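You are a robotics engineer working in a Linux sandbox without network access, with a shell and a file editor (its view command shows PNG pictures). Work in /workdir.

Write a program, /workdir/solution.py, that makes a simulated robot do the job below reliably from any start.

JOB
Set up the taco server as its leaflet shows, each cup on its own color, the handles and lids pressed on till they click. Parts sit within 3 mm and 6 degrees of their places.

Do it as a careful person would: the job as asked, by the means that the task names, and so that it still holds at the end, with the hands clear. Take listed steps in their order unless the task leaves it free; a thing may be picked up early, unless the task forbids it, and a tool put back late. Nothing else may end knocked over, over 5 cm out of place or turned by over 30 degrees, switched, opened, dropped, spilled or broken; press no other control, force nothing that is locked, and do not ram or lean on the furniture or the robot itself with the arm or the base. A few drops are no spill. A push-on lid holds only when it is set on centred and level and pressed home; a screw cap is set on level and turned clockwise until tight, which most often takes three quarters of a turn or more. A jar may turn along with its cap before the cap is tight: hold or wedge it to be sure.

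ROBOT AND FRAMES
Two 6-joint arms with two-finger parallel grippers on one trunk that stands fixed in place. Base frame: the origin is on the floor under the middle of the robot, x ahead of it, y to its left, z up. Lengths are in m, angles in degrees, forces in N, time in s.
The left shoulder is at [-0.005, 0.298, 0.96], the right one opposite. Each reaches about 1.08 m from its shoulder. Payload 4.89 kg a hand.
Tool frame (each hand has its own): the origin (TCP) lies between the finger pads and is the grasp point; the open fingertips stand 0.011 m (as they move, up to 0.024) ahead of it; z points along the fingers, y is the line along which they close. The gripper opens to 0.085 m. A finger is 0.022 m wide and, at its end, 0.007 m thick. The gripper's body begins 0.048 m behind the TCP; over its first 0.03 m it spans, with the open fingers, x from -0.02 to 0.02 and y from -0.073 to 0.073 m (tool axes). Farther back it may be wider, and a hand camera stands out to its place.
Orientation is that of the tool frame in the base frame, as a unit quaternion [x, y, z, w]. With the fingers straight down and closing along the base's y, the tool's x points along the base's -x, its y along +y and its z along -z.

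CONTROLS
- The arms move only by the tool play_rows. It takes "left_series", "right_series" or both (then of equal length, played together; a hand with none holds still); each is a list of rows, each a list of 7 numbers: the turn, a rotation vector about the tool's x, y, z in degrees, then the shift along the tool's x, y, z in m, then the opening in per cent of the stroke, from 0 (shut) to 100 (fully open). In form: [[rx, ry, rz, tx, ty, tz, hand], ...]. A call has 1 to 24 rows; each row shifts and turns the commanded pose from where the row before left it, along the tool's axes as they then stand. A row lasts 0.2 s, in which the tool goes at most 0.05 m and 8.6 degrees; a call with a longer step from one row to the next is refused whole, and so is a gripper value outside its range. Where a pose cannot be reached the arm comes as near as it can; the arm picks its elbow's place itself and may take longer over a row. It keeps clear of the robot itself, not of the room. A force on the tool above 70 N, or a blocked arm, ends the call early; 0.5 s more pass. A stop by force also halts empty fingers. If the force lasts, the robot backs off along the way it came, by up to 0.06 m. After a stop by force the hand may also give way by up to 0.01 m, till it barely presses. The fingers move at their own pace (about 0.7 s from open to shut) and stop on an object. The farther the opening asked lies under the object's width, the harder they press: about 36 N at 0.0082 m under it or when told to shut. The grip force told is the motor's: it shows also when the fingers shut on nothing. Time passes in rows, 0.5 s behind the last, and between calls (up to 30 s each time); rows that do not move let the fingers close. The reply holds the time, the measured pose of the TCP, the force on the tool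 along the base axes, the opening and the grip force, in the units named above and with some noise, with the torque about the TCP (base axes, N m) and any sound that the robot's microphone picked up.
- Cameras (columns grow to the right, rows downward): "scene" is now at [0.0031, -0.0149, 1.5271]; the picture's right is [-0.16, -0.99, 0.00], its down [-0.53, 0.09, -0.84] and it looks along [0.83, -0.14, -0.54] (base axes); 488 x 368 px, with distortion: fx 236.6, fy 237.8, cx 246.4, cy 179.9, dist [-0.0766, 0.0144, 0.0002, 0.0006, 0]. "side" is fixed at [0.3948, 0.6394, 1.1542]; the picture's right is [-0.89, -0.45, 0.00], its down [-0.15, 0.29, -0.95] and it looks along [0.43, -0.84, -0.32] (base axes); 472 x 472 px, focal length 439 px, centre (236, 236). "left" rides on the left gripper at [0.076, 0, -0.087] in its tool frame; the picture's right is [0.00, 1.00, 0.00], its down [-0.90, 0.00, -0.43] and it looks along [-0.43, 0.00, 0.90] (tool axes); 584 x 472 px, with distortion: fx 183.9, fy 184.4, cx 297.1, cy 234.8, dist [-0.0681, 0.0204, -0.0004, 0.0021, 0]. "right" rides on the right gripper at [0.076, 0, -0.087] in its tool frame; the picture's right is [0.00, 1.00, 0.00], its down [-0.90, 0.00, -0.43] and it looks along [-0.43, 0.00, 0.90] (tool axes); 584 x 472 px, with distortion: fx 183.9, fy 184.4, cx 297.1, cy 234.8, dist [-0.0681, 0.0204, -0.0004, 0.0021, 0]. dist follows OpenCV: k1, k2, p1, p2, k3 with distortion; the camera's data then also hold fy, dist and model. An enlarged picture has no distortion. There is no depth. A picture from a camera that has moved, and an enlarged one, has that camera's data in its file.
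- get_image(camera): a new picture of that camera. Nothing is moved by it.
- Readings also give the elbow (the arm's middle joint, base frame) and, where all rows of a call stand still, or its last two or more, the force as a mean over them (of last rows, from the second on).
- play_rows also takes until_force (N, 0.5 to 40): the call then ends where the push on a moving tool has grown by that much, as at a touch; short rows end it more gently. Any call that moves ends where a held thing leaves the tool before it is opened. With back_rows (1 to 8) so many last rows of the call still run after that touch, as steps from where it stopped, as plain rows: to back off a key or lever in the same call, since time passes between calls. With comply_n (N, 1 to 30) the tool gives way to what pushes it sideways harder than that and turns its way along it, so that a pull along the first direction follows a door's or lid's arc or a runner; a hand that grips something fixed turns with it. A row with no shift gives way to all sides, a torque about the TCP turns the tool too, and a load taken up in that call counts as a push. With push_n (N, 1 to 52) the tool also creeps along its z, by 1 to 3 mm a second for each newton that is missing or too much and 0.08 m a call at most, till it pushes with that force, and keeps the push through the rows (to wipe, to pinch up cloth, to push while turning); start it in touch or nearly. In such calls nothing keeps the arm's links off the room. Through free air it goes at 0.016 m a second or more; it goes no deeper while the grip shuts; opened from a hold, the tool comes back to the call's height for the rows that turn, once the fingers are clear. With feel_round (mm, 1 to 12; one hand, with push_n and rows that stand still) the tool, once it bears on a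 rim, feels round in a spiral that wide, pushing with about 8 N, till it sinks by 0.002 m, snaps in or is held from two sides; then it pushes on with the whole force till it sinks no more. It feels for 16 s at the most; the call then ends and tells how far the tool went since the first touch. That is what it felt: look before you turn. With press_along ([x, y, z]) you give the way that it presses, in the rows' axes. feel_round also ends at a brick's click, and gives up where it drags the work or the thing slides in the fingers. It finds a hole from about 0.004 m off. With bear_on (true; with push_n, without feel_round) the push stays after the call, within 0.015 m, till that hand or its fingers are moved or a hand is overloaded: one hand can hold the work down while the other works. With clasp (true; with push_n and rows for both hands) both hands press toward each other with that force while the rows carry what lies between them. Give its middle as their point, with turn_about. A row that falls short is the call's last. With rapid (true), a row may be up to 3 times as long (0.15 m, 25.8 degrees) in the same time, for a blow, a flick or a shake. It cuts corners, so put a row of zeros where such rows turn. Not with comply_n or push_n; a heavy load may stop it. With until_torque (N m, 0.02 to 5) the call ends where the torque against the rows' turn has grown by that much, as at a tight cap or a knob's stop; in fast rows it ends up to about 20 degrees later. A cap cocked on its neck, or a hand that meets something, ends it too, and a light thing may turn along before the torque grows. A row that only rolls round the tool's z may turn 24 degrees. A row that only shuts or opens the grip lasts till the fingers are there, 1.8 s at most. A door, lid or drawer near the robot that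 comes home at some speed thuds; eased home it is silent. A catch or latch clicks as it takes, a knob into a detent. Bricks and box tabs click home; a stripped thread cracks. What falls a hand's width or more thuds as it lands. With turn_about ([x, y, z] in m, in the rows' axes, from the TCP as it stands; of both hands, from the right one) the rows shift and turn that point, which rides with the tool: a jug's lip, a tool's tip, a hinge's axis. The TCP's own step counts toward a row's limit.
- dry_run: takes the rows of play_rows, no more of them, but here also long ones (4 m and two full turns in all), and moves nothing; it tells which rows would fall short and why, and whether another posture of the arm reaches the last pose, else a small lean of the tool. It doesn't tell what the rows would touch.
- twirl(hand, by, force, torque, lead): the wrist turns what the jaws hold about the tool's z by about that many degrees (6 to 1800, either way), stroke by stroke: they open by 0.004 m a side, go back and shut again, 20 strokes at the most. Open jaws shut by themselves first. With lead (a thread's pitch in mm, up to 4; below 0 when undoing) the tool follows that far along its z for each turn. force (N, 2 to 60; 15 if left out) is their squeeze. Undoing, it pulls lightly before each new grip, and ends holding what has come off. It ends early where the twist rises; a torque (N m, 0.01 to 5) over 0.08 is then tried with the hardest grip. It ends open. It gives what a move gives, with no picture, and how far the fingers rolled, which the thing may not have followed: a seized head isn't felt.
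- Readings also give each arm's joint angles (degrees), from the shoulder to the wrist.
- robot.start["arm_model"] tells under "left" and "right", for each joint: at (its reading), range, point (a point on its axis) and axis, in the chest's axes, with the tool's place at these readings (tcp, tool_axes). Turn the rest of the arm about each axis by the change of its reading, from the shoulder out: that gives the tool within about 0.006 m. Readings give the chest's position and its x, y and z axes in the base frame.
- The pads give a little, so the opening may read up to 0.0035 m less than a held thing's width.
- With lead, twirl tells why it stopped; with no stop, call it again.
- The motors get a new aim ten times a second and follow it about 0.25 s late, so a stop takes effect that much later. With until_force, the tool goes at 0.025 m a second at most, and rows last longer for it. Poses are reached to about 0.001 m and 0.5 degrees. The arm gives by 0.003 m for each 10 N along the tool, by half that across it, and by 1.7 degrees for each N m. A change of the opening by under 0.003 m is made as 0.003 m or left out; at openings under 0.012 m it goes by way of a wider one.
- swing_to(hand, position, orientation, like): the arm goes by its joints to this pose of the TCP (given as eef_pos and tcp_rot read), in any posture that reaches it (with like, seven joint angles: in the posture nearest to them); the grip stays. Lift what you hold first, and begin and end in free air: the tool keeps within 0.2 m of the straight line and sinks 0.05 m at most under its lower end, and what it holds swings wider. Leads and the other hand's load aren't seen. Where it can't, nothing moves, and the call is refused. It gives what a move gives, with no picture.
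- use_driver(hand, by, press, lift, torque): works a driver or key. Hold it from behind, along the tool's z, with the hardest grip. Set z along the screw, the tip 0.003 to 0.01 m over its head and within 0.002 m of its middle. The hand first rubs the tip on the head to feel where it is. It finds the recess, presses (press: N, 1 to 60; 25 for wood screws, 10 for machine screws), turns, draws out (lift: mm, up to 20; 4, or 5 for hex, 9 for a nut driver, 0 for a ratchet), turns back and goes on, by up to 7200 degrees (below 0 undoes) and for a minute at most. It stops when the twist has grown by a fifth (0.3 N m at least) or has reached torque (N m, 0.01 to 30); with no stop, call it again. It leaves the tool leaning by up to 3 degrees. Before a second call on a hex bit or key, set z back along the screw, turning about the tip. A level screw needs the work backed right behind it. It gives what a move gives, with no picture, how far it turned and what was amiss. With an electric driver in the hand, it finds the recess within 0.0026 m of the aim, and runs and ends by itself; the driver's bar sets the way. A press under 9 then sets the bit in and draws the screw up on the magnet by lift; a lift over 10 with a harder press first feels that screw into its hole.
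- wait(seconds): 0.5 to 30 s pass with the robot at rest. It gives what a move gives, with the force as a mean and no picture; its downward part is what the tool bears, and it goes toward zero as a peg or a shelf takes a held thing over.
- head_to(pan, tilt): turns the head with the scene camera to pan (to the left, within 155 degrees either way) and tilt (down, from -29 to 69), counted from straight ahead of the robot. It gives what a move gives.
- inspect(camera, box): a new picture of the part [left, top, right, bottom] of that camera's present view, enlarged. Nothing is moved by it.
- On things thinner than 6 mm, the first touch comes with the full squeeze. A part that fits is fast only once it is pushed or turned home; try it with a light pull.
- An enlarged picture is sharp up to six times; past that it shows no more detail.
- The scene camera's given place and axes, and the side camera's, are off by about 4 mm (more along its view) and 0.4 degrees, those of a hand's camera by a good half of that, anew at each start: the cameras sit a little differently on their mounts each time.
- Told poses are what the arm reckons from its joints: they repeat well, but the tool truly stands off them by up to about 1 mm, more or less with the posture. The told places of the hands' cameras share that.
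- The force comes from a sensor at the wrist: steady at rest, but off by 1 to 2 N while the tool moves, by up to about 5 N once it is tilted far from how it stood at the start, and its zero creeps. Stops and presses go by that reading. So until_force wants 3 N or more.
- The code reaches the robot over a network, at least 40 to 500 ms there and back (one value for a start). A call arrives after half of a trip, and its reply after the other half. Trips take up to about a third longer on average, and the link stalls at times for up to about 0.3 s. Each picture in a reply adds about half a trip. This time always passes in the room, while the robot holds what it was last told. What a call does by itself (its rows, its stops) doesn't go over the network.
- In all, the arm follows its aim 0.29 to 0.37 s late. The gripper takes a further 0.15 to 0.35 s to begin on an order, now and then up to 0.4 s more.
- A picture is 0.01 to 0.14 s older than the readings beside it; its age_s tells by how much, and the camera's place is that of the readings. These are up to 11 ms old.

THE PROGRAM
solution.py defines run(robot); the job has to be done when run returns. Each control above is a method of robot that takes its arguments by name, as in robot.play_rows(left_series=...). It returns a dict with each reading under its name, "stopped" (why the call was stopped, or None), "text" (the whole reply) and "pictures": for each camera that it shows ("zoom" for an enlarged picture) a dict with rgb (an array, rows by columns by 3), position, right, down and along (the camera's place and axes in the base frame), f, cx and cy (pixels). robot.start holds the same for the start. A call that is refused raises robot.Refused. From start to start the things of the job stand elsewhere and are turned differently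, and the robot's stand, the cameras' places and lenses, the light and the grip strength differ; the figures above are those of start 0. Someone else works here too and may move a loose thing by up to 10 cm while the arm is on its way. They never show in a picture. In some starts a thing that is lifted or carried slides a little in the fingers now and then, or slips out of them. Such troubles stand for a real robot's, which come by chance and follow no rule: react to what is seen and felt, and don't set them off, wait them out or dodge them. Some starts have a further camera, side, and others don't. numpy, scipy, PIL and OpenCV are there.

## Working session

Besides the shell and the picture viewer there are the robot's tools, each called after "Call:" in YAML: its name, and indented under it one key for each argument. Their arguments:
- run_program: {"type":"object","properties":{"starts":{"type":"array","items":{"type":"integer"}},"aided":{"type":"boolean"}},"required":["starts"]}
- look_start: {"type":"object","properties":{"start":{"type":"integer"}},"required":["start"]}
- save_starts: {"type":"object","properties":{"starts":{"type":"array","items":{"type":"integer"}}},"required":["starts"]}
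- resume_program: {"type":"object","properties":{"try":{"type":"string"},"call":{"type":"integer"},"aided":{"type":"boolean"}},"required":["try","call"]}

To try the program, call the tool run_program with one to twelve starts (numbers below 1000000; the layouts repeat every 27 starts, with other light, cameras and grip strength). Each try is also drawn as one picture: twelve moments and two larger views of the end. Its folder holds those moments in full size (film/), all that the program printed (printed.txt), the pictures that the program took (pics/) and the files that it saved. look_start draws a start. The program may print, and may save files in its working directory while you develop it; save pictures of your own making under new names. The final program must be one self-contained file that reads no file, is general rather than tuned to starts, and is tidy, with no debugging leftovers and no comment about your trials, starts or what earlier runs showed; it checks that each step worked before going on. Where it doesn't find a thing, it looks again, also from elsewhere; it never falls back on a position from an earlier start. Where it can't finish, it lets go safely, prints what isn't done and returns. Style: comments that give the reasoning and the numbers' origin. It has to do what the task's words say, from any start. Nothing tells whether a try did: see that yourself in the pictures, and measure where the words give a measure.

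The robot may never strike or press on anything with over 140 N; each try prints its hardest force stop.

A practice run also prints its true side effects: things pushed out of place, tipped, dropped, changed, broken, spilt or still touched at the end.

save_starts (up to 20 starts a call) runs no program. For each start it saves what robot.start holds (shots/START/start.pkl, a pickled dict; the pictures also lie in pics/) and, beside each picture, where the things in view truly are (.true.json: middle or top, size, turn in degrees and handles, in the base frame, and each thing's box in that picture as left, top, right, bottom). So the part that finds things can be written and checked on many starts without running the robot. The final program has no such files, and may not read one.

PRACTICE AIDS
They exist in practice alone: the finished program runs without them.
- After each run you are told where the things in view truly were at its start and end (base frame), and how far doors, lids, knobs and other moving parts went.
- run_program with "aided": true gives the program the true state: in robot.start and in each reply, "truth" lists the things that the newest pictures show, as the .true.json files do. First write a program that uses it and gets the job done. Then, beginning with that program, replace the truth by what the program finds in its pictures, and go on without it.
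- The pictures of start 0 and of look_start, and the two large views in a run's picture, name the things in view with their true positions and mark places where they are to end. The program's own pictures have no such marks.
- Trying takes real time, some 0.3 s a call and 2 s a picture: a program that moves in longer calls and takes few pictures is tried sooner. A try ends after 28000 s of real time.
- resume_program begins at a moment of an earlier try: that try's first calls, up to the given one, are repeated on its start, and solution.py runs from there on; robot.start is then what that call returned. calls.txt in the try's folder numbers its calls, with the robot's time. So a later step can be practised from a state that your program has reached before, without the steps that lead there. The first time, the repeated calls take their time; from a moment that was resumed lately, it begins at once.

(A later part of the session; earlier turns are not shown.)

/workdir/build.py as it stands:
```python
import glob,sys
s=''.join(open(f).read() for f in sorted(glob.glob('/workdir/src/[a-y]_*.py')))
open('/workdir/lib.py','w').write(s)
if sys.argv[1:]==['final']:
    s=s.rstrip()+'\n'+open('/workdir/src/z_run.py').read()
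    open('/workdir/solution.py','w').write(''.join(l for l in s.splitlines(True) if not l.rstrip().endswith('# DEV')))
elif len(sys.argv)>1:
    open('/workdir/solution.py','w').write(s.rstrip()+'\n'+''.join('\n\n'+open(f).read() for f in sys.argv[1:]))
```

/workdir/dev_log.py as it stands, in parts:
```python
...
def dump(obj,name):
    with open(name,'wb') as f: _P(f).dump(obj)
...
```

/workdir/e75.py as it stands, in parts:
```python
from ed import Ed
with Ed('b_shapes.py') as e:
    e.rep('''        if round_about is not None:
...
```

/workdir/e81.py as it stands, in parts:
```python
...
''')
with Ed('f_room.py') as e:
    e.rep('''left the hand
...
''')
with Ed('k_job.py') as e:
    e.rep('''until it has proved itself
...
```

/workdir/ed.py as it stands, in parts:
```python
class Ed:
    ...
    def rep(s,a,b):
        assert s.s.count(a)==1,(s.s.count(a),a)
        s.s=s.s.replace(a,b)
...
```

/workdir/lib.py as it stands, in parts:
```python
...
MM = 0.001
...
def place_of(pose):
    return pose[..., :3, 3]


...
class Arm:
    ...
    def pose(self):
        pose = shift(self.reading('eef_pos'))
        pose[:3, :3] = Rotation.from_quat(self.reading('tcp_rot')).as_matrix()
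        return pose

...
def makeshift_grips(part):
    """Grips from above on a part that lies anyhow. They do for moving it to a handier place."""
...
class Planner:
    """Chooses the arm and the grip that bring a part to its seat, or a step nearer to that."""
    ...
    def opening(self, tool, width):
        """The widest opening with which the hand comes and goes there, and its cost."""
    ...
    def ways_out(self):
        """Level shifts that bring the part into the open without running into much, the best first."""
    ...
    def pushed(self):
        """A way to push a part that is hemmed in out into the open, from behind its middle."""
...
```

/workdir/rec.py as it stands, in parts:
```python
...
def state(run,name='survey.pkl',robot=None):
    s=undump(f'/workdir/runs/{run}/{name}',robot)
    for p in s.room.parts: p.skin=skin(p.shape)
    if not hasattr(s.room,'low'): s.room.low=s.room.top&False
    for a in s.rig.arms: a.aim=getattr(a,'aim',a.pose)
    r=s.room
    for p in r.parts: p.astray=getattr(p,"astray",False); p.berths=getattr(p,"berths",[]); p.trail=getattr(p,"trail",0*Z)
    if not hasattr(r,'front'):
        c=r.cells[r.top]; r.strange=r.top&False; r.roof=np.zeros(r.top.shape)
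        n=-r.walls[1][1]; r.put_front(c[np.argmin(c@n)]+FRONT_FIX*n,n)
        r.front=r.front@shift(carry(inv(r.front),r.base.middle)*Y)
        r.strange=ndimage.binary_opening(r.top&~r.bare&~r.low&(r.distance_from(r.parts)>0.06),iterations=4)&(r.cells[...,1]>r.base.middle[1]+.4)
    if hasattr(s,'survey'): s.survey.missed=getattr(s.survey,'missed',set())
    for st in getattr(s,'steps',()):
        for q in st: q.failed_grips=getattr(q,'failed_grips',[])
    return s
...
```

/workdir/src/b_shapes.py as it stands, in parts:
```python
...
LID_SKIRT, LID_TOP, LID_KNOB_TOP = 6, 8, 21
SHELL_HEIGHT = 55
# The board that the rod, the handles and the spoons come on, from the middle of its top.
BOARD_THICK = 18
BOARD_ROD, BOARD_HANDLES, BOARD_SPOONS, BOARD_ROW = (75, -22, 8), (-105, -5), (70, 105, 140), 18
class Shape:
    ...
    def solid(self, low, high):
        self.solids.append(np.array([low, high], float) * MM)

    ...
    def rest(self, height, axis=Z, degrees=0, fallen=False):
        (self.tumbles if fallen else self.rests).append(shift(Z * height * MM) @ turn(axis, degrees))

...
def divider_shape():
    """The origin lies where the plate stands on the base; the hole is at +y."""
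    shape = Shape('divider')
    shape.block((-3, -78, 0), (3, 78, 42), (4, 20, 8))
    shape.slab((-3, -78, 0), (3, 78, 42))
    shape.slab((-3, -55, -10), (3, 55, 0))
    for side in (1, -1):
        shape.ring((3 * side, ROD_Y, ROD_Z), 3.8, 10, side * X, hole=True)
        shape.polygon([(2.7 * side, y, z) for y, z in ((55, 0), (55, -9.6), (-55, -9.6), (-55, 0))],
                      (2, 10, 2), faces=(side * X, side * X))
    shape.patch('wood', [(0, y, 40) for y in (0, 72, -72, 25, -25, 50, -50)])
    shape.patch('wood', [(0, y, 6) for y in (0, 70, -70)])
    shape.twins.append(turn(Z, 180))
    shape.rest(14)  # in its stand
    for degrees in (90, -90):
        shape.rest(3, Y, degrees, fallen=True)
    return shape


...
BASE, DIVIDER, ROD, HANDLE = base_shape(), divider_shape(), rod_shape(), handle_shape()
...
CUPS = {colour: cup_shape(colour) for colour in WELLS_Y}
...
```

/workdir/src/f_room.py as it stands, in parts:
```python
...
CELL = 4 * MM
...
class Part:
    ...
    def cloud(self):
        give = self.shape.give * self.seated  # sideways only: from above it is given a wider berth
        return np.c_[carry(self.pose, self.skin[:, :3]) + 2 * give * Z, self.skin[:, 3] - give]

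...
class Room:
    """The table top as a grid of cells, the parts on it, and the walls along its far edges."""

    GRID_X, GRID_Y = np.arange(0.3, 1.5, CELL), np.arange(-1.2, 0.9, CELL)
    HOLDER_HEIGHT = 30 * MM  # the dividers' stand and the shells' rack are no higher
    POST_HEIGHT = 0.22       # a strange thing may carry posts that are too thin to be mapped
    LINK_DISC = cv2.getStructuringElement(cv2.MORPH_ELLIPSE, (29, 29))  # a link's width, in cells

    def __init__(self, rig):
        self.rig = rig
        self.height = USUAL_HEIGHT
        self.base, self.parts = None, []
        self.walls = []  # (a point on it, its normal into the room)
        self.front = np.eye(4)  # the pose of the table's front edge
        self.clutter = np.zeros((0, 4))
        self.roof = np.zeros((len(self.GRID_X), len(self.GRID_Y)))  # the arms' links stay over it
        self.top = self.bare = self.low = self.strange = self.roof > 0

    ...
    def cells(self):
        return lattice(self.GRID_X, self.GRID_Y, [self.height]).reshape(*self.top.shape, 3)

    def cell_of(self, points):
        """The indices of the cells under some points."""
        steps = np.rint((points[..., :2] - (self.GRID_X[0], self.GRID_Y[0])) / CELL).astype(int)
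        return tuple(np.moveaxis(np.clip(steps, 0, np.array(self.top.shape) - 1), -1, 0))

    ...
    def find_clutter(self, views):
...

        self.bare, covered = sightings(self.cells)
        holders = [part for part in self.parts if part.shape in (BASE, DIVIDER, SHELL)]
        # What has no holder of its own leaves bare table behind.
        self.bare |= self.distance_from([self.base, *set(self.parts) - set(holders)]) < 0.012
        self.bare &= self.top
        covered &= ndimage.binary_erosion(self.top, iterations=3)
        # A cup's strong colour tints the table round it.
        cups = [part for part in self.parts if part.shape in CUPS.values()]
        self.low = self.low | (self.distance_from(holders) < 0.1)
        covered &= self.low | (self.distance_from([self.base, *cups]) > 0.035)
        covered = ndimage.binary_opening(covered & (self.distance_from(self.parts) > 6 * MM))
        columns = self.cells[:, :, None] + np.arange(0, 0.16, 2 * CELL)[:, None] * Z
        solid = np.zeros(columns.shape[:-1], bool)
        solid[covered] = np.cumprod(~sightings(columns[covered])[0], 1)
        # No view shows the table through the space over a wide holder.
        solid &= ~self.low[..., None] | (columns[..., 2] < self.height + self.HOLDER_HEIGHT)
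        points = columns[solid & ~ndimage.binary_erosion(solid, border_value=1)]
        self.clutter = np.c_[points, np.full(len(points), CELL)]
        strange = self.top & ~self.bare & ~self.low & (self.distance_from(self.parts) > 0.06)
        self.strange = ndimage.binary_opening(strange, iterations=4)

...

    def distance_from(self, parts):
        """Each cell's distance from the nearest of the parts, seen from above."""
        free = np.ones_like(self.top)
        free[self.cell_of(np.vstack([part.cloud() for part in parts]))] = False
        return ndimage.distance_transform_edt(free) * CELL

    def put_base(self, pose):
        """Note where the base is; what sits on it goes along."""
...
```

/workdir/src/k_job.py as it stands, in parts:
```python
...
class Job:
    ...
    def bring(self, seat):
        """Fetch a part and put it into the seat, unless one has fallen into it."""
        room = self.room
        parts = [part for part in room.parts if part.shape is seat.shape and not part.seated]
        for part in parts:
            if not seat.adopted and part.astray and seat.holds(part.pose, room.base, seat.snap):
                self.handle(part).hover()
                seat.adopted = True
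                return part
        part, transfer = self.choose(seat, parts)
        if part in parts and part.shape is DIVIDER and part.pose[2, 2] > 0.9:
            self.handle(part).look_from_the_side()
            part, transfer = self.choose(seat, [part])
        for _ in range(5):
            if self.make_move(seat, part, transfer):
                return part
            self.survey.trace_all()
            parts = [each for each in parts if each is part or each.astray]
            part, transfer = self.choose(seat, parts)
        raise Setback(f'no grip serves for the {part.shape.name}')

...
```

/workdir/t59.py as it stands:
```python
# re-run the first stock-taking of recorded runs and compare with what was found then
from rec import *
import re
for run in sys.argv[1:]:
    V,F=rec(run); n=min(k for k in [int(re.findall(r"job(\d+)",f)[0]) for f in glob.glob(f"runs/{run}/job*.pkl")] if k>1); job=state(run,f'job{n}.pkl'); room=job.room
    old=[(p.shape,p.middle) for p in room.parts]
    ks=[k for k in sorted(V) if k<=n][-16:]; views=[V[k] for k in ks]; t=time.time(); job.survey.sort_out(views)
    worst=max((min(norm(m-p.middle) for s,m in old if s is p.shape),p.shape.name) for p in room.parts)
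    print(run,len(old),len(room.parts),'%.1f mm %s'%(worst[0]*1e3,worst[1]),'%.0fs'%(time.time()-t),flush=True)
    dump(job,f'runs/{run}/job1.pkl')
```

View /tmp/o.png

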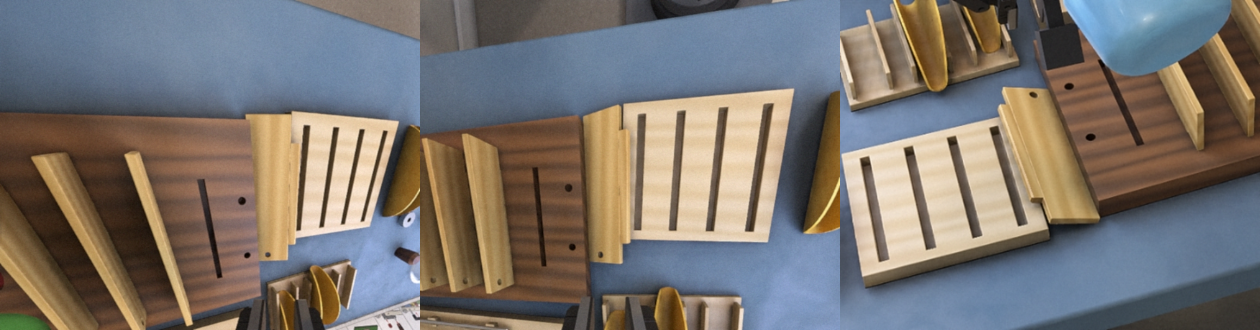

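```bash
cd /workdir && cat > e82.py <<'EOF'
from ed import Ed
with Ed('f_room.py') as e:
    e.rep('''    HOLDER_HEIGHT = 30 * MM  # the dividers' stand and the shells' rack are no higher
''','''    HOLDER_HEIGHT = 30 * MM  # the shells' rack is no higher
''')
    e.rep("self.top = self.bare = self.low = self.strange =","self.top = self.bare = self.low = self.stand = self.strange =")
    e.rep("np.arange(0, 0.16, 2 * CELL)","np.arange(CELL / 2, 0.16, 2 * CELL)")
    e.rep('''        columns = self.cells[:, :, None] + np.arange(CELL / 2, 0.16, 2 * CELL)[:, None] * Z
''','''        levels = np.arange(CELL / 2, 0.16, 2 * CELL)
        columns = self.cells[:, :, None] + levels[:, None] * Z
''')
    e.rep('''        solid &= ~self.low[..., None] | (columns[..., 2] < self.height + self.HOLDER_HEIGHT)
''','''        solid[self.low] &= levels < self.HOLDER_HEIGHT
        if not self.stand.any():
            self.stand = self.distance_from(self.loose(DIVIDER)) < 0.026
        solid[self.stand & ~self.bare] = levels < STAND_HEIGHT * MM
''')
    e.rep('''        cups = [part for part in self.parts if part.shape in CUPS.values()]
''','')
    e.rep("self.distance_from([self.base, *cups])","self.distance_from(self.loose(*CUPS.values()))")
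    e.rep('''    def distance_from(self, parts):
        """Each cell's distance from the nearest of the parts, seen from above."""
        free = np.ones_like(self.top)
        free[self.cell_of(np.vstack([part.cloud() for part in parts]))] = False
''','''    def loose(self, *shapes):
        return [part for part in self.parts if part.shape in shapes and not part.seated]

    def distance_from(self, parts):
        """Each cell's distance from the nearest of the parts, seen from above."""
        free = np.ones_like(self.top)
        for part in parts:
            free[self.cell_of(part.cloud())] = False
''')
    e.rep("return ndimage.distance_transform_edt(free) * CELL\n\n    def put_base","return ndimage.distance_transform_edt(free) * (CELL if parts else np.inf)\n\n    def put_base")
with Ed('b_shapes.py') as e:
    e.rep("shape.rest(14)  # in its stand","shape.rest(STAND_HEIGHT)")
    e.rep("SHELL_HEIGHT = 55\n","SHELL_HEIGHT = 55\nSTAND_HEIGHT = 14  # of the stand that the dividers come in\n")
with Ed('k_job.py') as e:
    e.rep('''        room = self.room
        parts = [part for part in room.parts if part.shape is seat.shape and not part.seated]
''','''        room, parts = self.room, self.room.loose(seat.shape)
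''')
EOF
python3 e82.py; python3 build.py; sed -i 's/^    r=s.room$/    r=s.room; r.stand=getattr(r,"stand",r.top\&False)/' rec.py; python3 t59.py 041_start95; cat > t79.py <<'EOF'
from rec import *
job=state('041_start95','job473.pkl'); room=job.room; r0=state('041_start95','job1.pkl').room; room.clutter=r0.clutter; room.stand=r0.stand
dump(job,'runs/041_start95/job473.pkl')
part=room.loose(DIVIDER)[0]; seat=job.steps[0][3]; arm=job.rig.arms[0]
pl=Planner(room,part,seat); G=list(makeshift_grips(part)); ok=[g for g in G if pl.opening(part.pose@g.pose,g.width)[0]]
print(len(G),len(ok),[(round(g.cost),round(g.width*1e3)) for g in ok][:10],np.array(pl.ways_out())[:4]*1e3)
tr=pl.pushed(); print(tr and (part.pose@tr.grip.pose,place_of(tr.goal-part.pose)))
img=np.zeros((*room.top.shape,3),np.uint8); img[room.bare]=(60,30,0); c=room.clutter; h=np.zeros(room.top.shape); np.maximum.at(h,room.cell_of(c),c[:,2]-room.height+.004)
img[...,1]=np.maximum(img[...,1],np.clip(h*7000,0,255))
for p in room.parts: img[(*room.cell_of(p.cloud()),2)]=255 if p is part else 150
i,j=room.cell_of(part.middle); cv2.imwrite('/tmp/o.png',cv2.resize(img[i-50:i+70,j-50:j+80][::-1,::-1],None,fx=4,fy=4,interpolation=0))
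EOF
python3 t79.py
```

```text
041_start95 23 23 0.0 mm white cup 49s
3590 0 [] [[-59.96  -2.11   0.  ]
 [-53.97  -1.9    0.  ]]
None
```

View /tmp/o.png

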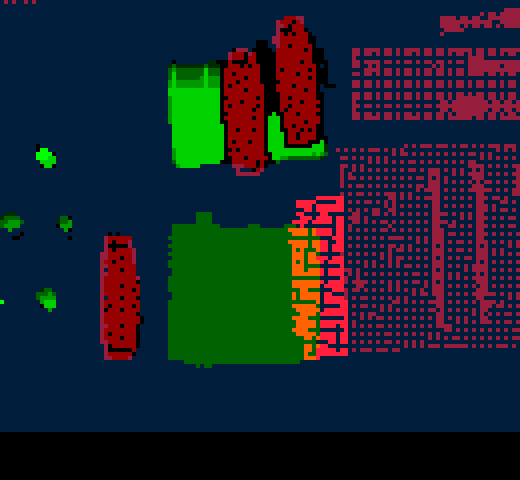

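```bash
cd /workdir && ls && wc -l src/* && cat build.py && cat src/z_run.py
```

```text
E4.pkl
bench.py
bench.sh
bench_a0.pkl
bench_a1.pkl
bench_b0.pkl
bench_b1.pkl
bench_c0.pkl
bench_c1.pkl
bench_d0.pkl
bench_d1.pkl
bench_e0.pkl
bench_e1.pkl
bench_x0.pkl
build.py
cam.py
data.py
dev_close.py
dev_collect.py
dev_drop.py
dev_dry.py
dev_inject.py
dev_job.py
dev_log.py
dev_res.py
dev_shell.py
dev_survey.py
dry.py
dry.sh
dry_fail.pkl
e1.py
e50.py
e51.py
e52.py
e53.py
e54.py
e55.py
e56.py
e60.py
e61.py
e62.py
e63.py
e64.py
e65.py
e66.py
e67.py
e68.py
e69.py
e70.py
e71.py
e72.py
e73.py
e74.py
e75.py
e76.py
e77.py
e78.py
e79.py
e80.py
e81.py
e82.py
ed.py
ev.sh
exlib.py
lay.py
lg.sh
lib.py
lib_old.py
log.txt
mock.py
mont.py
o.txt
o1.txt
o2.txt
pics
rec.py
res.sh
runs
shots
show.py
slides.py
solution.py
src
start0
t1.py
t10.py
t11.py
t12.py
t13.py
t13.sh
t14.py
t15.py
t16.py
t17.py
t18.py
t19.py
t2.py
t20.py
t21.py
t22.py
t23.py
t24.py
t25.py
t25.sh
t26.py
t27.py
t28.py
t29.py
t3.py
t30.py
t31.py
t32.py
t33.py
t34.py
t35.py
t36.py
t37.py
t38.py
t39.py
t4.py
t40.py
t41.py
t42.py
t43.py
t44.py
t45.py
t46.py
t47.py
t48.py
t49.py
t5.py
t50.py
t51.py
t52.py
t53.py
t54.py
t55.py
t56.py
t57.py
t58.py
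t59.py
t6.py
t60.py
t61.py
t62.py
t63.py
t64.py
t65.py
t66.py
t67.py
t68.py
t69.py
t7.py
t70.py
t71.py
t72.py
t73.py
t74.py
t75.py
t76.py
t77.py
t78.py
t79.py
t8.py
t9.py
tr.py
viz.py
zoom.py
   143 src/a_head.py
   401 src/b_shapes.py
   278 src/c_vision.py
   227 src/d_search.py
   284 src/e_arm.py
   284 src/f_room.py
   233 src/g_survey.py
   350 src/h_grips.py
    59 src/i_seats.py
   192 src/j_hand.py
   207 src/k_job.py
    11 src/z_run.py
  2669 total
import glob,sys
s=''.join(open(f).read() for f in sorted(glob.glob('/workdir/src/[a-y]_*.py')))
open('/workdir/lib.py','w').write(s)
if sys.argv[1:]==['final']:
    s=s.rstrip()+'\n'+open('/workdir/src/z_run.py').read()
    open('/workdir/solution.py','w').write(''.join(l for l in s.splitlines(True) if not l.rstrip().endswith('# DEV')))
elif len(sys.argv)>1:
    open('/workdir/solution.py','w').write(s.rstrip()+'\n'+''.join('\n\n'+open(f).read() for f in sys.argv[1:]))


def run(robot):
    job = Job(robot)
    for work in (job.assemble, job.withdraw):
        try:
            work()
        except (Setback, robot.Refused) as setback:
            print(f'Stopped: {setback}.')
    missing = [seat.shape.name for step in job.steps for seat in step if not seat.done]
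    print('Not done: ' + ', '.join(missing) if missing else 'The taco server is set up.')
```

```bash
cd /workdir && cat src/k_job.py
```

```text
# --------------------------------------------------------------------------
# The job
# --------------------------------------------------------------------------

class Job:
    PATIENCE = 10  # setbacks at one place
    PRESSES = (15, 25, 35, 45, 52)  # newtons; a push fit takes up to 45

    def __init__(self, robot):
        self.rig = Rig(robot)
        self.room = Room(self.rig)
        self.survey = Survey(self.room)
        self.steps = seats_in_order()
        self.due = []       # the seats of the steps that have been begun
        self.hand = None    # the handling that is under way
        self.upset = False  # has something gone wrong since the last look round?

    def handle(self, part, arm=None):
        """Put an arm to work on a part, with the other arm out of its way."""
        arm = arm or self.rig.arms[0]
        self.survey.park(self.rig.other(arm))
        if not arm.camera.trued:
            self.survey.true_up(arm.camera)
        self.hand = Handling(self.survey, arm, part)
        return self.hand

    def plan(self, seat, parts):
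        """One of the parts and its next move: into the seat or, failing that, to a handier place."""
        planners = [Planner(self.room, part, seat) for part in parts]
        for move in (Planner.direct, Planner.staged, Planner.pushed):
            plans = list(filter(all, zip(planners, map(move, planners))))
            if plans:  # the most awkward part goes first, while there is most room on the base
                planner, transfer = max(plans, key=lambda plan: (plan[0].part.astray, plan[1].cost))
                return planner.part, (planner.is_doubtful(transfer.grip) and planner.pushed()) or transfer
        return None

    def make_room(self, parts):
        """A seated fellow that hems in one of the parts, and the move that takes it away."""
        pairs = [(norm(seat.part.middle - part.middle), seat) for part in parts for seat in self.due
                 if seat.part and seat.shape is part.shape and not seat.locked]
        for distance, seat in sorted(pairs, key=lambda pair: pair[0]):
            transfer = distance < 0.1 and Planner(self.room, seat.part, seat).staged()
            if transfer:
                return seat.vacate(), transfer
        return None

    def choose(self, seat, parts):
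        """The next move toward filling the seat. What has fallen on the base goes first."""
        in_the_way = [part for part in parts if self.room.is_on_base(part.cloud()[:, :3])]
        for group in (in_the_way, [part for part in parts if part not in in_the_way]):
            choice = self.plan(seat, group) or self.make_room(group)
            if choice:
                return choice
        for part in parts:
            self.survey.miss(part)
        raise Lost(f'no {seat.shape.name} is in sight and in reach')

    def make_move(self, seat, part, transfer):
        """Carry out one move. Tells whether the part is now in the seat, the right way round."""
        hand, base = self.handle(part, transfer.arm), self.room.base
        last_move = seat.holds(transfer.goal @ shift(-seat.short * seat.outward), base)
        if part.shape is SPOON:  # it may roll unseen on its round stem: only a grip on its bowl sets it square
            last_move &= transfer.grip.width < 6 * MM
        seat.failed_grips.append(transfer.grip)  # until it has proved itself
        part.berths = [part.pose, transfer.goal]
        if transfer.grip.width:
            hand.take(transfer.grip)
            if self.room.is_on_base(place_of(transfer.goal)):
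                self.rig.clicked = False
                hand.insert(seat, transfer.goal)
                seat.clicked, seat.adopted, part.astray = self.rig.clicked, False, False
                hand.let_go(seat.short * seat.outward[2])
            else:
                hand.lay_down(transfer.goal)
                hand.let_go()
            seat.failed_grips.pop()
        else:
            hand.push_aside(transfer.grip, transfer.goal)
        return last_move

    def bring(self, seat):
        """Fetch a part and put it into the seat, unless one has fallen into it."""
        room, parts = self.room, self.room.loose(seat.shape)
        for part in parts:
            if not seat.adopted and part.astray and seat.holds(part.pose, room.base, seat.snap):
                self.handle(part).hover()
                seat.adopted = True
                return part
        part, transfer = self.choose(seat, parts)
        if part in parts and part.shape is DIVIDER and part.pose[2, 2] > 0.9:
            self.handle(part).look_from_the_side()
            part, transfer = self.choose(seat, [part])
        for _ in range(5):
            if self.make_move(seat, part, transfer):
                return part
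            self.survey.trace_all()
            parts = [each for each in parts if each is part or each.astray]
            part, transfer = self.choose(seat, parts)
        raise Setback(f'no grip serves for the {part.shape.name}')

    def is_home(self, seat, views):
        """Measure a seat's part in some views, and compare with its place."""
        part = seat.part
        fit = best_fit(part.shape, part.pose, views, (3 * MM, 3 * MM, 3 * MM, 2, 2, 2),
                       (1 * MM, 1 * MM, 0.7 * MM, 0.5, 0.5, 0.5), self.room.screens(but=part))
        if fit.seen > 15:
            if fit.score < 0.25:
                raise Setback(f'the {part.shape.name} is not in its place')
            part.pose = fit.pose
        return seat.holds(part.pose, self.room.base)

    def check(self, seat):
        """Is the part at its place, as seen from where the hand is now?"""
        return self.is_home(seat, self.survey.views_on_base(self.hand.arm, seat.part.surround(0.05)))

    def finish(self, seat):
        """Bring a part that has entered its seat all the way home. Tells whether it is."""
        shape, hand = seat.shape, self.hand
        home = self.check(seat)
        if seat.snap:
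            square = seat.holds(seat.part.pose, self.room.base, seat.snap)  # else a press would wedge it
            home = seat.clicked = seat.clicked or (square and hand.press(self.PRESSES))
        elif not home and shape is ROD:
            hand.shove(seat)
            home = self.check(seat)
        elif not home and shape in (DIVIDER, SPOON):
            hand.press(self.PRESSES[:1])
            home = self.check(seat)
        return home

    def install(self, seat):
        if seat.part:
            self.handle(seat.part).hover()
        else:
            seat.part = self.bring(seat)
            seat.part.seated, seat.part.astray = True, False
            self.upset = any(part.astray for part in self.room.parts)  # it may have leant on this one
        seat.done = self.finish(seat)
        if not seat.done:
            raise Setback(f'the {seat.shape.name} does not sit right')

    def reopen(self, seat, reason):
        """Note a setback at a seat. A part in it is looked at from all sides, and taken out if need be."""
        print(f'Trying again: {reason}.')
        self.upset, seat.done = True, seat.clicked
        seat.setbacks += 1
        if seat.part and not seat.locked and seat.setbacks < self.PATIENCE:
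            seat.vacate().astray = True

    def review(self):
        """Look whether later work has moved any part off its place."""
        room, arm = self.room, self.handle(self.room.base).arm
        room.travel(arm, room.lookout(arm, room.base.middle, 0.28))
        views = self.survey.views_on_base(arm, room.base.surround(0.04))
        fallen = [(part.pose, part.shape.solids) for part in room.parts if part.astray]
        for seat in filter(lambda seat: seat.done, self.due):
            # What has clicked stays put, a lid hides its cup's rim, and a fallen part misleads the fit.
            steady = seat.locked and seat.shape not in (DIVIDER, ROD)
            if not steady and not sunk_share(seat.part.cloud()[:, :3], fallen, 5 * MM):
                try:
                    if not self.is_home(seat, views):
                        raise Setback(f'the {seat.shape.name} has shifted')
                except Setback as setback:
                    self.reopen(seat, setback)

    def look_round(self, setbacks):
        """Bring the room's model up to date after a setback."""
        self.survey.trace_all()
        if self.survey.stale:
            self.survey.take_stock((0.03, -0.03, 0)[setbacks % 3])  # from other places each time
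        self.upset = False
        self.review()

    def open_seats(self):
        return [seat for seat in self.due if not seat.done and seat.setbacks < self.PATIENCE]

    def assemble(self):
        self.survey.begin()
        self.survey.take_stock()
        for step in self.steps:
            self.due += step
            while self.open_seats():
                seat = self.open_seats()[0]
                try:
                    if self.upset:
                        self.look_round(seat.setbacks)
                    else:
                        self.install(seat)
                        if not self.open_seats():
                            self.review()
                except (Setback, self.rig.robot.Refused) as setback:
                    self.survey.stale |= isinstance(setback, Lost)
                    self.reopen(seat, setback)
                    self.free_hand()
            if not all(seat.part for seat in self.due):
                raise Setback('a step cannot be finished')

    def free_hand(self):
        if self.hand and self.hand.arm.held:
            self.hand.empty()

    def withdraw(self):
        self.free_hand()
        for arm in self.rig.arms:
            self.survey.park(arm)
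```

```bash
cd /workdir && cat src/h_grips.py
```

```text
# --------------------------------------------------------------------------
# Ways to hold the parts, and the choice among them
# --------------------------------------------------------------------------

# The tool's pose in the part's frame, the part's width there, and how much it is to be avoided.
Grip = namedtuple('Grip', 'pose width cost')
# One arm takes a part with one grip and brings it to the goal, a pose of the part.
# With a grip of no width, it pushes the part there with its shut fingertips.
Transfer = namedtuple('Transfer', 'arm grip goal cost')
STAND_OFF = 0.05  # the hand comes and goes along its fingers, from this far off
LIFT = 0.025      # enough to draw any part out of its holder
HOVER = 0.012     # the gap under a held part while it is measured over its place
TILTS = span(45, 7.5)


def pinches(point, across, inward, width, bite, tilts=TILTS, cost=0):
    """Grips that close along across on a point, and reach past it by bite along inward (mm).

    The hand may tilt about the line of closing; the point then lies toward the pads' corner.
    """
    for tilt, spin in itertools.product(tilts, (1, -1)):
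        along = swing(turn(across, tilt), inward)
        to_corner = -np.sign(tilt) * np.cross(across, along)
        aside = min(abs(tilt) / 45, 1) * max(PAD_HALF_WIDTH - 0.7 * bite * MM, 0)
        behind = (bite * MM - (PAD_HALF_WIDTH - aside) * (to_corner @ inward)) / (along @ inward)
        tcp = np.multiply(point, MM) - aside * to_corner + (behind - tip_ahead(width * MM)) * along
        yield Grip(frame(tcp, spin * np.cross(across, along), spin * across, along),
                   width * MM, cost + abs(tilt) ** 2 / 50)


def between_pads(body, tip, inset=0.0):
    """Those of some points that lie between pads which reach to tip, all in the tool's axes."""
    return body[(np.abs(body[:, 0] - tip[0]) < PAD_HALF_WIDTH - inset) & (body[:, 2] < tip[2] - inset)]


def grip_on(body, tip):
    """The middle and the width of what such pads pinch, and how far from opposite they bear on it.

    Gives nothing if they would only meet a slope.
    """
    points, core = between_pads(body, tip), between_pads(body, tip, 2.5 * MM)
    if len(core) < 4 or np.ptp(core[:, 1]) < max(np.ptp(points[:, 1]) - 1.2 * MM, 3 * MM):
        return None
    low, high = points[:, 1].min(), points[:, 1].max()
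    one, other = points[points[:, 1] < low + 0.7 * MM], points[points[:, 1] > high - 0.7 * MM]
    askew = np.maximum(one.min(0) - other.max(0), other.min(0) - one.max(0)).clip(0)[::2]
    return (low + high) / 2, high - low, norm(askew) / (high - low)


def divider_grips():
    for y, bite in lattice((0, -45, 45), (18, 13, 8)):
        yield from pinches((0, y, 42), X, -Z, 6, bite, cost=abs(y) + 6 * (18 - bite))


def rod_grips():
    """The rod is held close to its knob. On the board only the pads' corners fit in there."""
    for roll in (0, 7.5):
        _, across, up = turn(X, roll)[:3, :3].T
        yield from pinches((-15.5, 0, 0), across, -up, 6, 3.8, (0, -36, -45))


def handle_grips():
    bar, both_legs = (0, 0, HANDLE_BAR), 2 * HANDLE_LEG + 9.8
    for roll in TILTS:
        across, _, up = turn(Y, roll)[:3, :3].T
        yield from pinches(bar, across, -up, 9.8, 9, TILTS[::2], roll ** 2 / 50)
    yield from pinches((0, 0, 22), Y, -Z, both_legs, 14, cost=15)
    # A lying handle is taken aslant by its legs, so that a quarter turn stands it up.
    # A steeper grip only serves to lay it down where there is more room.
    for flip in HANDLE.alike:
        down = -(HANDLE.rests[-1] @ flip)[2, :3]
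        tilts = np.r_[TILTS, np.sign(down[0]) * np.array([51, 57])]
        yield from pinches((0, 0, 17), Y, down, both_legs, 5, tilts)
        for y in (0, -12, 12):
            yield from pinches((0, y, HANDLE_BAR), np.cross(down, Y), down, 9.8, 4, cost=20 + abs(y))
        for side in (1, -1):
            yield from pinches((0, side * HANDLE_LEG, 17), Y, down, 9.8, 5, tilts, 50)


def cup_grips():
    """The cup is widest in its top 10 mm. Taken from below, it can be turned onto its side."""
    yield from pinches((0, 0, CUP_HEIGHT), Y, -Z, 54, 16, span(55, 11))
    yield from pinches((0, 0, CUP_HEIGHT - 10), Y, Z, 54, 6, (-55, -45, 45, 55))


def lid_grips():
    yield from pinches((0, 0, LID_KNOB_TOP), Y, -Z, 17.5, 11, span(55, 11))
    yield from pinches((0, 0, 2), Y, Z, 60, 8, (-62, -55, -45, 45, 55, 62))  # by the rim, to turn it over


def spoon_grips():
    yield from pinches((0, 0, 93), Y, -Z, 4.4, 24)
    for across, bite in itertools.product(swing(turn(Z, np.arange(0, 360, 15)), X), (4, 2.5)):
        yield from pinches((0, 0, 53), across, np.cross(across, Z), 8, bite, (40, 50, 58), 120 / bite)


def shell_grips():
    top = (0, 0, SHELL_HEIGHT)
    for roll in (0, 8, -8):  # less than its walls lean out by, so the pads still meet the rims
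        across, _, up = turn(Y, roll)[:3, :3].T
        yield from pinches(top, across, -up, 34.3 * up[2], 11, span(60, 7.5), 10 * abs(roll))
    # Between two other shells there is room for the pads, but not for their carriers.
    for bite, cost in ((6.5, 25), (4.5, 60)):
        yield from pinches(top, X, -Z, 34.3, bite, cost=cost)
    # To reach far out, the hand leans over so much that one fingertip meets a wall.
    for roll in (22, -22):
        across, _, up = turn(Y, roll)[:3, :3].T
        for grip in pinches(top, across, -up, 35, 12, span(30, 15), 150):
            y = between_pads(carry(inv(grip.pose), SHELL.body), tip_ahead(grip.width) * Z)[:, 1]
            yield Grip(grip.pose @ shift((y.min() + y.max()) / 2 * Y), np.ptp(y), grip.cost)


def round_grips(shape, grips):
    """The grips from all round a round part."""
    grips = list(grips)
    return [grip._replace(pose=spin @ grip.pose) for spin in shape.alike for grip in grips]


GRIPS = {
    DIVIDER: list(divider_grips()),
    ROD: round_grips(ROD, rod_grips()),
    HANDLE: list(handle_grips()),
    LID: round_grips(LID, lid_grips()),
    SPOON: list(spoon_grips()),
    SHELL: list(shell_grips()),
    **{cup: round_grips(cup, cup_grips()) for cup in CUPS.values()},
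}


def makeshift_grips(part):
    """Grips from above on a part that lies anyhow. They do for moving it to a handier place."""
    body = carry(part.pose, part.shape.body) - part.middle
    axes = part.pose[:3, :3].T
    ways = np.vstack([axes, axes * (1, 1, 0), np.cross(axes, Z)])
    ways = unit(ways[(norm(ways) > 0.3) & (np.abs(ways[:, 2]) < 0.7)])
    ways = ways[~np.triu(np.abs(ways @ ways.T) > 0.998, 1).any(0)]  # each of them once
    for across, tilt in itertools.product(ways, span(40, 20)):
        along = swing(turn(across, tilt), unit(across[2] * across - Z))
        axes = frame(part.middle, np.cross(across, along), across, along)
        local = body @ axes[:3, :3]
        for x in span(part.shape.radius, 8 * MM):
            under = local[np.abs(local[:, 0] - x) < PAD_HALF_WIDTH]
            for bite in np.r_[4:9, 10:32:2] * MM if len(under) else ():
                depth = under[:, 2].min() + bite
                y, width, askew = grip_on(under, (x, 0, depth)) or (0, STROKE, 1)
                if width > STROKE - 4 * MM or askew > 0.6 or (part.shape.brittle and width < 12 * MM):
                    continue  # rubber holds up to 30 degrees askew; a thin thing gets the full squeeze
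                tool = shift((x, y, depth - tip_ahead(width)))
                if gap_to(np.c_[local, 0 * local[:, 0]], tool, hand_boxes(width + 3 * MM), MM) > 0:
                    cost = 100 + 150 * askew + abs(x) / MM + tilt ** 2 / 50 + 0.2 / bite
                    for spin in (0, 180):
                        yield Grip(inv(part.pose) @ axes @ tool @ turn(Z, spin), width, cost)


def fingertip_poses():
    """Tool poses in which the lowest edge of the shut fingertips lies at the origin."""
    corners = lattice((-PAD_HALF_WIDTH, PAD_HALF_WIDTH), (-6.5 * MM, 6.5 * MM), [tip_ahead(0)])
    for tilt, axis, yaw in itertools.product((0, 20, -20, 40, -40), (X, Y), range(0, 360, 30)):
        tool = turn(Z, yaw) @ DOWN @ turn(axis, tilt)
        tips = swing(tool, corners)
        yield moved_to(tool, -tips[tips[:, 2] < tips[:, 2].min() + MM].mean(0))


class Planner:
    """Chooses the arm and the grip that bring a part to its seat, or a step nearer to that."""

    # The gap left on either side of the part as the fingers pass it, and what a tight one costs.
    GAPS = ((6 * MM, 0), (4 * MM, 8), (2.5 * MM, 20), (1.5 * MM, 45))

    def __init__(self, room, part, seat=None):
        self.room, self.part, self.seat = room, part, seat
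        self.cloud = room.obstacles(but=part)
        room.map_roof()

    def opening(self, tool, width):
        """The widest opening with which the hand comes and goes there, and its cost."""
        cloud = self.cloud[norm(self.cloud[:, :3] - place_of(tool)) < 0.25]

        def clear(back, opening):
            gap = 0.7 * MM + 0.05 * back
            return self.room.clearance(tool @ shift(-back * Z), opening, cloud, gap) >= gap

        for gap, cost in self.GAPS if clear(0, width) else ():
            opening = np.clip(width + 2 * gap, 12 * MM, STROKE)  # the jaws overshoot smaller ones
            if all(clear(back, opening) for back in np.linspace(0, STAND_OFF, 4)):
                return opening, cost
        return None, np.inf

    def strain(self, arm, tools, outward):
        """The arm's strain on its way to the tool poses and off along outward."""
        stops = np.array([tools, tools @ shift(-STAND_OFF * Z), shift(outward) @ tools])
        return np.where(self.room.allows(arm, stops), arm.posture(stops)[2], np.inf).max(0)

    def screening(self, arm, tools, point):
        """By how many millimetres, up to 20, the arm comes too near the head's sight of a point."""
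        centres, radii = arm.spheres(tools)
        beside = norm(np.cross(centres - point, unit(place_of(self.room.rig.head.mount) - point)))
        return np.clip(20 - (beside - radii).min(-1) / MM, 0, 20)

    def price(self, grip):
        """A grip that has failed is tried less gladly, and so is any that closes the same way."""
        alike = [other for other in self.seat.failed_grips if abs(other.width - grip.width) < 2 * MM
                 and abs(other.pose[:3, 1] @ grip.pose[:3, 1]) > 0.95]
        return grip.cost + 15 * sum(1 + np.allclose(grip.pose, other.pose, atol=5e-3) for other in alike)

    def transfer(self, grips, start, goal, outward=LIFT * Z, spins=()):
        """The best transfer from one pose to another, which is entered against outward."""
        alike = self.part.shape.alike
        goals = goal @ np.array([*alike, *spins])
        poses = np.array([grip.pose for grip in grips])
        takes, leaves = start @ poses, goals @ poses[:, None]
        prices = [self.price(grip) for grip in grips]
        over_goal = carry(goal, self.part.shape.middle) + outward
        # The right arm has all of the base in easy reach, and its camera is trued up already.
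        costs = np.array([
            (self.strain(arm, takes, LIFT * Z) + prices)[:, None]
            + self.strain(arm, leaves, outward) + 40 * (arm.side == 'left')
            + 0.5 * self.screening(arm, shift(outward) @ leaves, over_goal)
            + 0.02 * (np.abs(arm.posture(takes)[1])[:, None] + np.abs(arm.posture(leaves)[1]))
            for arm in self.room.rig.arms])
        costs += 40 * (2 + takes[:, None, 2, 2] + leaves[..., 2, 2])  # upright is best
        costs[..., len(alike):] += 100  # it takes another grip to turn the part right
        best, tightness = Transfer(None, None, None, np.inf), {}
        for a, g, k in zip(*np.unravel_index(np.argsort(costs, axis=None)[:1500], costs.shape)):
            if costs[a, g, k] >= best.cost:
                break
            if g not in tightness:
                tightness[g] = self.opening(takes[g], grips[g].width)[1]
            cost = costs[a, g, k] + tightness[g]
            if cost < best.cost:
                cost += self.opening(leaves[g, k], grips[g].width)[1]
            if cost < best.cost:
                best = Transfer(self.room.rig.arms[a], grips[g], goals[k], cost)
        return best if best.arm else None

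    def direct(self, start=None):
        """The best transfer into the seat."""
        part, seat, base = self.part, self.seat, self.room.base.pose
        return self.transfer(GRIPS[part.shape], part.pose if start is None else start,
                             base @ shift(seat.short * seat.outward) @ seat.pose,
                             swing(base, seat.outward) * (seat.depth - seat.short + HOVER), part.shape.spins)

    def roomiest(self, spots, turns, free, needed):
        """For each turn of the part and each stretch of the table, the spot with most free cells round it."""
        room, shape = self.room, self.part.shape
        others = [part for part in room.parts if part is not self.part]
        space = np.minimum(ndimage.distance_transform_edt(free) * CELL, room.distance_from(others))
        space[norm(room.cells - room.rig.arms[0].root) > 0.95] = 0
        stretches = np.floor(spots[:, 1, 3] / 0.1)
        for turned in turns:
            x, y, _ = carry(turned, shape.middle)
            poses = spots @ shift((-x, -y, 0)) @ shape.grounded(turned, 0)
            margins = space[room.cell_of(carry(poses, shape.wire[::3, :3]))].min(1)
            for stretch in np.unique(stretches[margins > needed]):
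                yield poses[np.argmax(margins * (stretches == stretch))]

    def on_bare_table(self, rest):
        """Poses on bare table in which the part is turned as in a rest, but for its heading."""
        room = self.room
        own = room.bare & (room.cells[..., 1] < room.base.middle[1] + 0.35)  # this kit's end of the table
        spots = shift(room.cells[::5, ::5][own[::5, ::5]])
        upright_drum = self.part.shape.round_about == 2 and abs(rest[2, 2]) > 0.99
        yaws = np.arange(0, 360, 360 if upright_drum else 45)
        return self.roomiest(spots, turn(Z, yaws) @ rest, room.bare, 0.025)

    def over_the_edge(self, rest):
        """Poses in which the part juts out over the table's front, so that a finger gets under it."""
        room = self.room
        spots = room.front @ shift(lattice([8 * MM], span(0.8, 0.02), [0]))
        return self.roomiest(spots, turn(Z, np.arange(0, 360, 90)) @ rest, room.bare | ~room.top, 0.01)

    def staged(self):
        """A transfer to a place on the table from which the part gets into its seat."""
        part, shape = self.part, self.part.shape
        grips = [grip for grip in (*GRIPS[shape], *makeshift_grips(part))
                 if self.opening(part.pose @ grip.pose, grip.width)[0]]
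        # A part that leans, or is held by one end, turns in the jaws: it might fall off the table's edge.
        flat = norm(six_of(inv(part.pose) @ shape.toppled(part.pose, 0))[3:]) < 8
        sure = [grip for grip in grips if flat and abs(carry(inv(grip.pose), shape.middle)[0]) < 0.02]
        into_the_open = None  # failing that, the next move is found more easily there
        # Set down just as it is turned now, the part will topple into the nearest of its rests.
        for places, turns, grips in ((self.on_bare_table, shape.plain_rests, grips),
                                     (self.on_bare_table, [part.pose], grips),
                                     (self.over_the_edge, shape.plain_rests, sure)):
            firsts = [self.transfer(grips, part.pose, pose)
                      for each in turns if grips for pose in places(each)]
            best, least = None, np.inf
            for first in sorted(filter(None, firsts), key=lambda transfer: transfer.cost):
                into_the_open = into_the_open or first
                second = first.cost < least and self.direct(shape.toppled(first.goal, self.room.height))
                if second and first.cost + second.cost < least:
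                    best, least = first, first.cost + second.cost
            if best:
                return best
        return into_the_open

    def is_doubtful(self, grip):
        """A fallen part is not measured well enough for a tight grip, or one has failed on it before."""
        tightness = self.opening(self.part.pose @ grip.pose, grip.width)[1]
        return self.part.astray and grip.width and (tightness > 10 or len(self.seat.failed_grips) > 1)

    def ways_out(self):
        """Level shifts that bring the part into the open without running into much, the best first."""
        part, room = self.part, self.room
        body = carry(part.pose, part.shape.body)[::len(part.shape.body) // 400 + 1]
        others = np.vstack([room.clutter[:, :3], *[carry(other.pose, other.shape.body)
                                                   for other in room.parts if other is not part]])
        others = KDTree(others[others[:, 2] > body[:, 2].min() + 2 * MM])
        lengthwise = heading(swing(part.pose, np.eye(3)[np.argmax(np.ptp(part.shape.bounds, axis=0))]))
        ways = []
        for way in swing(turn(Z, lengthwise + np.arange(0, 360, 15)), X):
            shifts = np.arange(0, 0.07, 6 * MM)[:, None] * way
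            gaps = others.query(body + shifts[:, None], distance_upper_bound=0.025)[0].clip(0, 0.025)
            rubbing = np.maximum.accumulate((gaps < 1.5 * MM).mean(1))
            gains = gaps.mean(1) - gaps[0].mean() - 0.2 * (rubbing - rubbing[0]) - 0.02 * norm(shifts)
            on_table = room.top[room.cell_of(body + 1.2 * shifts[:, None])].all(1)
            ways += [(gain, way) for gain, way in zip(gains * on_table, shifts) if gain > 2 * MM]
        return [way for _, way in sorted(ways, key=lambda entry: -entry[0])]

    def pushed(self):
        """A way to push a part that is hemmed in out into the open, from behind its middle."""
        part, room, arm = self.part, self.room, self.room.rig.arms[0]
        body = carry(part.pose, part.shape.body)
        body, foot = np.c_[body, 0 * body[:, 0]], np.r_[part.middle[:2], body[:, 2].min() + 2 * MM]
        cloud, fingers = self.cloud[norm(self.cloud[:, :3] - foot) < 0.3], hand_boxes(0.0)
        stand_offs = shift(np.linspace(0, -STAND_OFF, 4)[:, None] * Z)

        def clear(poses):
            return (all(room.clearance(pose, 0.0, cloud, 1 * MM) >= 1 * MM for pose in poses)
                    and room.allows(arm, poses).all())

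        @cache
        def starts(bearing):
            grips, axes = [], shift(foot) @ turn(Z, bearing)
            for tool, aside in itertools.product(fingertip_poses(), span(8 * MM, 8 * MM)):
                tool = axes @ shift(aside * Y) @ tool
                while gap_to(body, tool, fingers, 1 * MM) < 1 * MM:
                    tool = shift(swing(axes, -3 * MM * X)) @ tool
                if clear(tool @ stand_offs):
                    grips.append(Grip(inv(part.pose) @ tool, 0.0, 40 * (1 + tool[2, 2]) + abs(aside) / MM))
            return sorted(grips, key=self.price)

        for way in self.ways_out():
            for grip in starts(round(heading(way))):
                sweep = shift(np.linspace(way, 0.15 * way, 6)) @ part.pose @ grip.pose
                if clear(sweep) and clear(sweep[0] @ stand_offs):
                    return Transfer(arm, grip, shift(way) @ part.pose, grip.cost)
        return None
```

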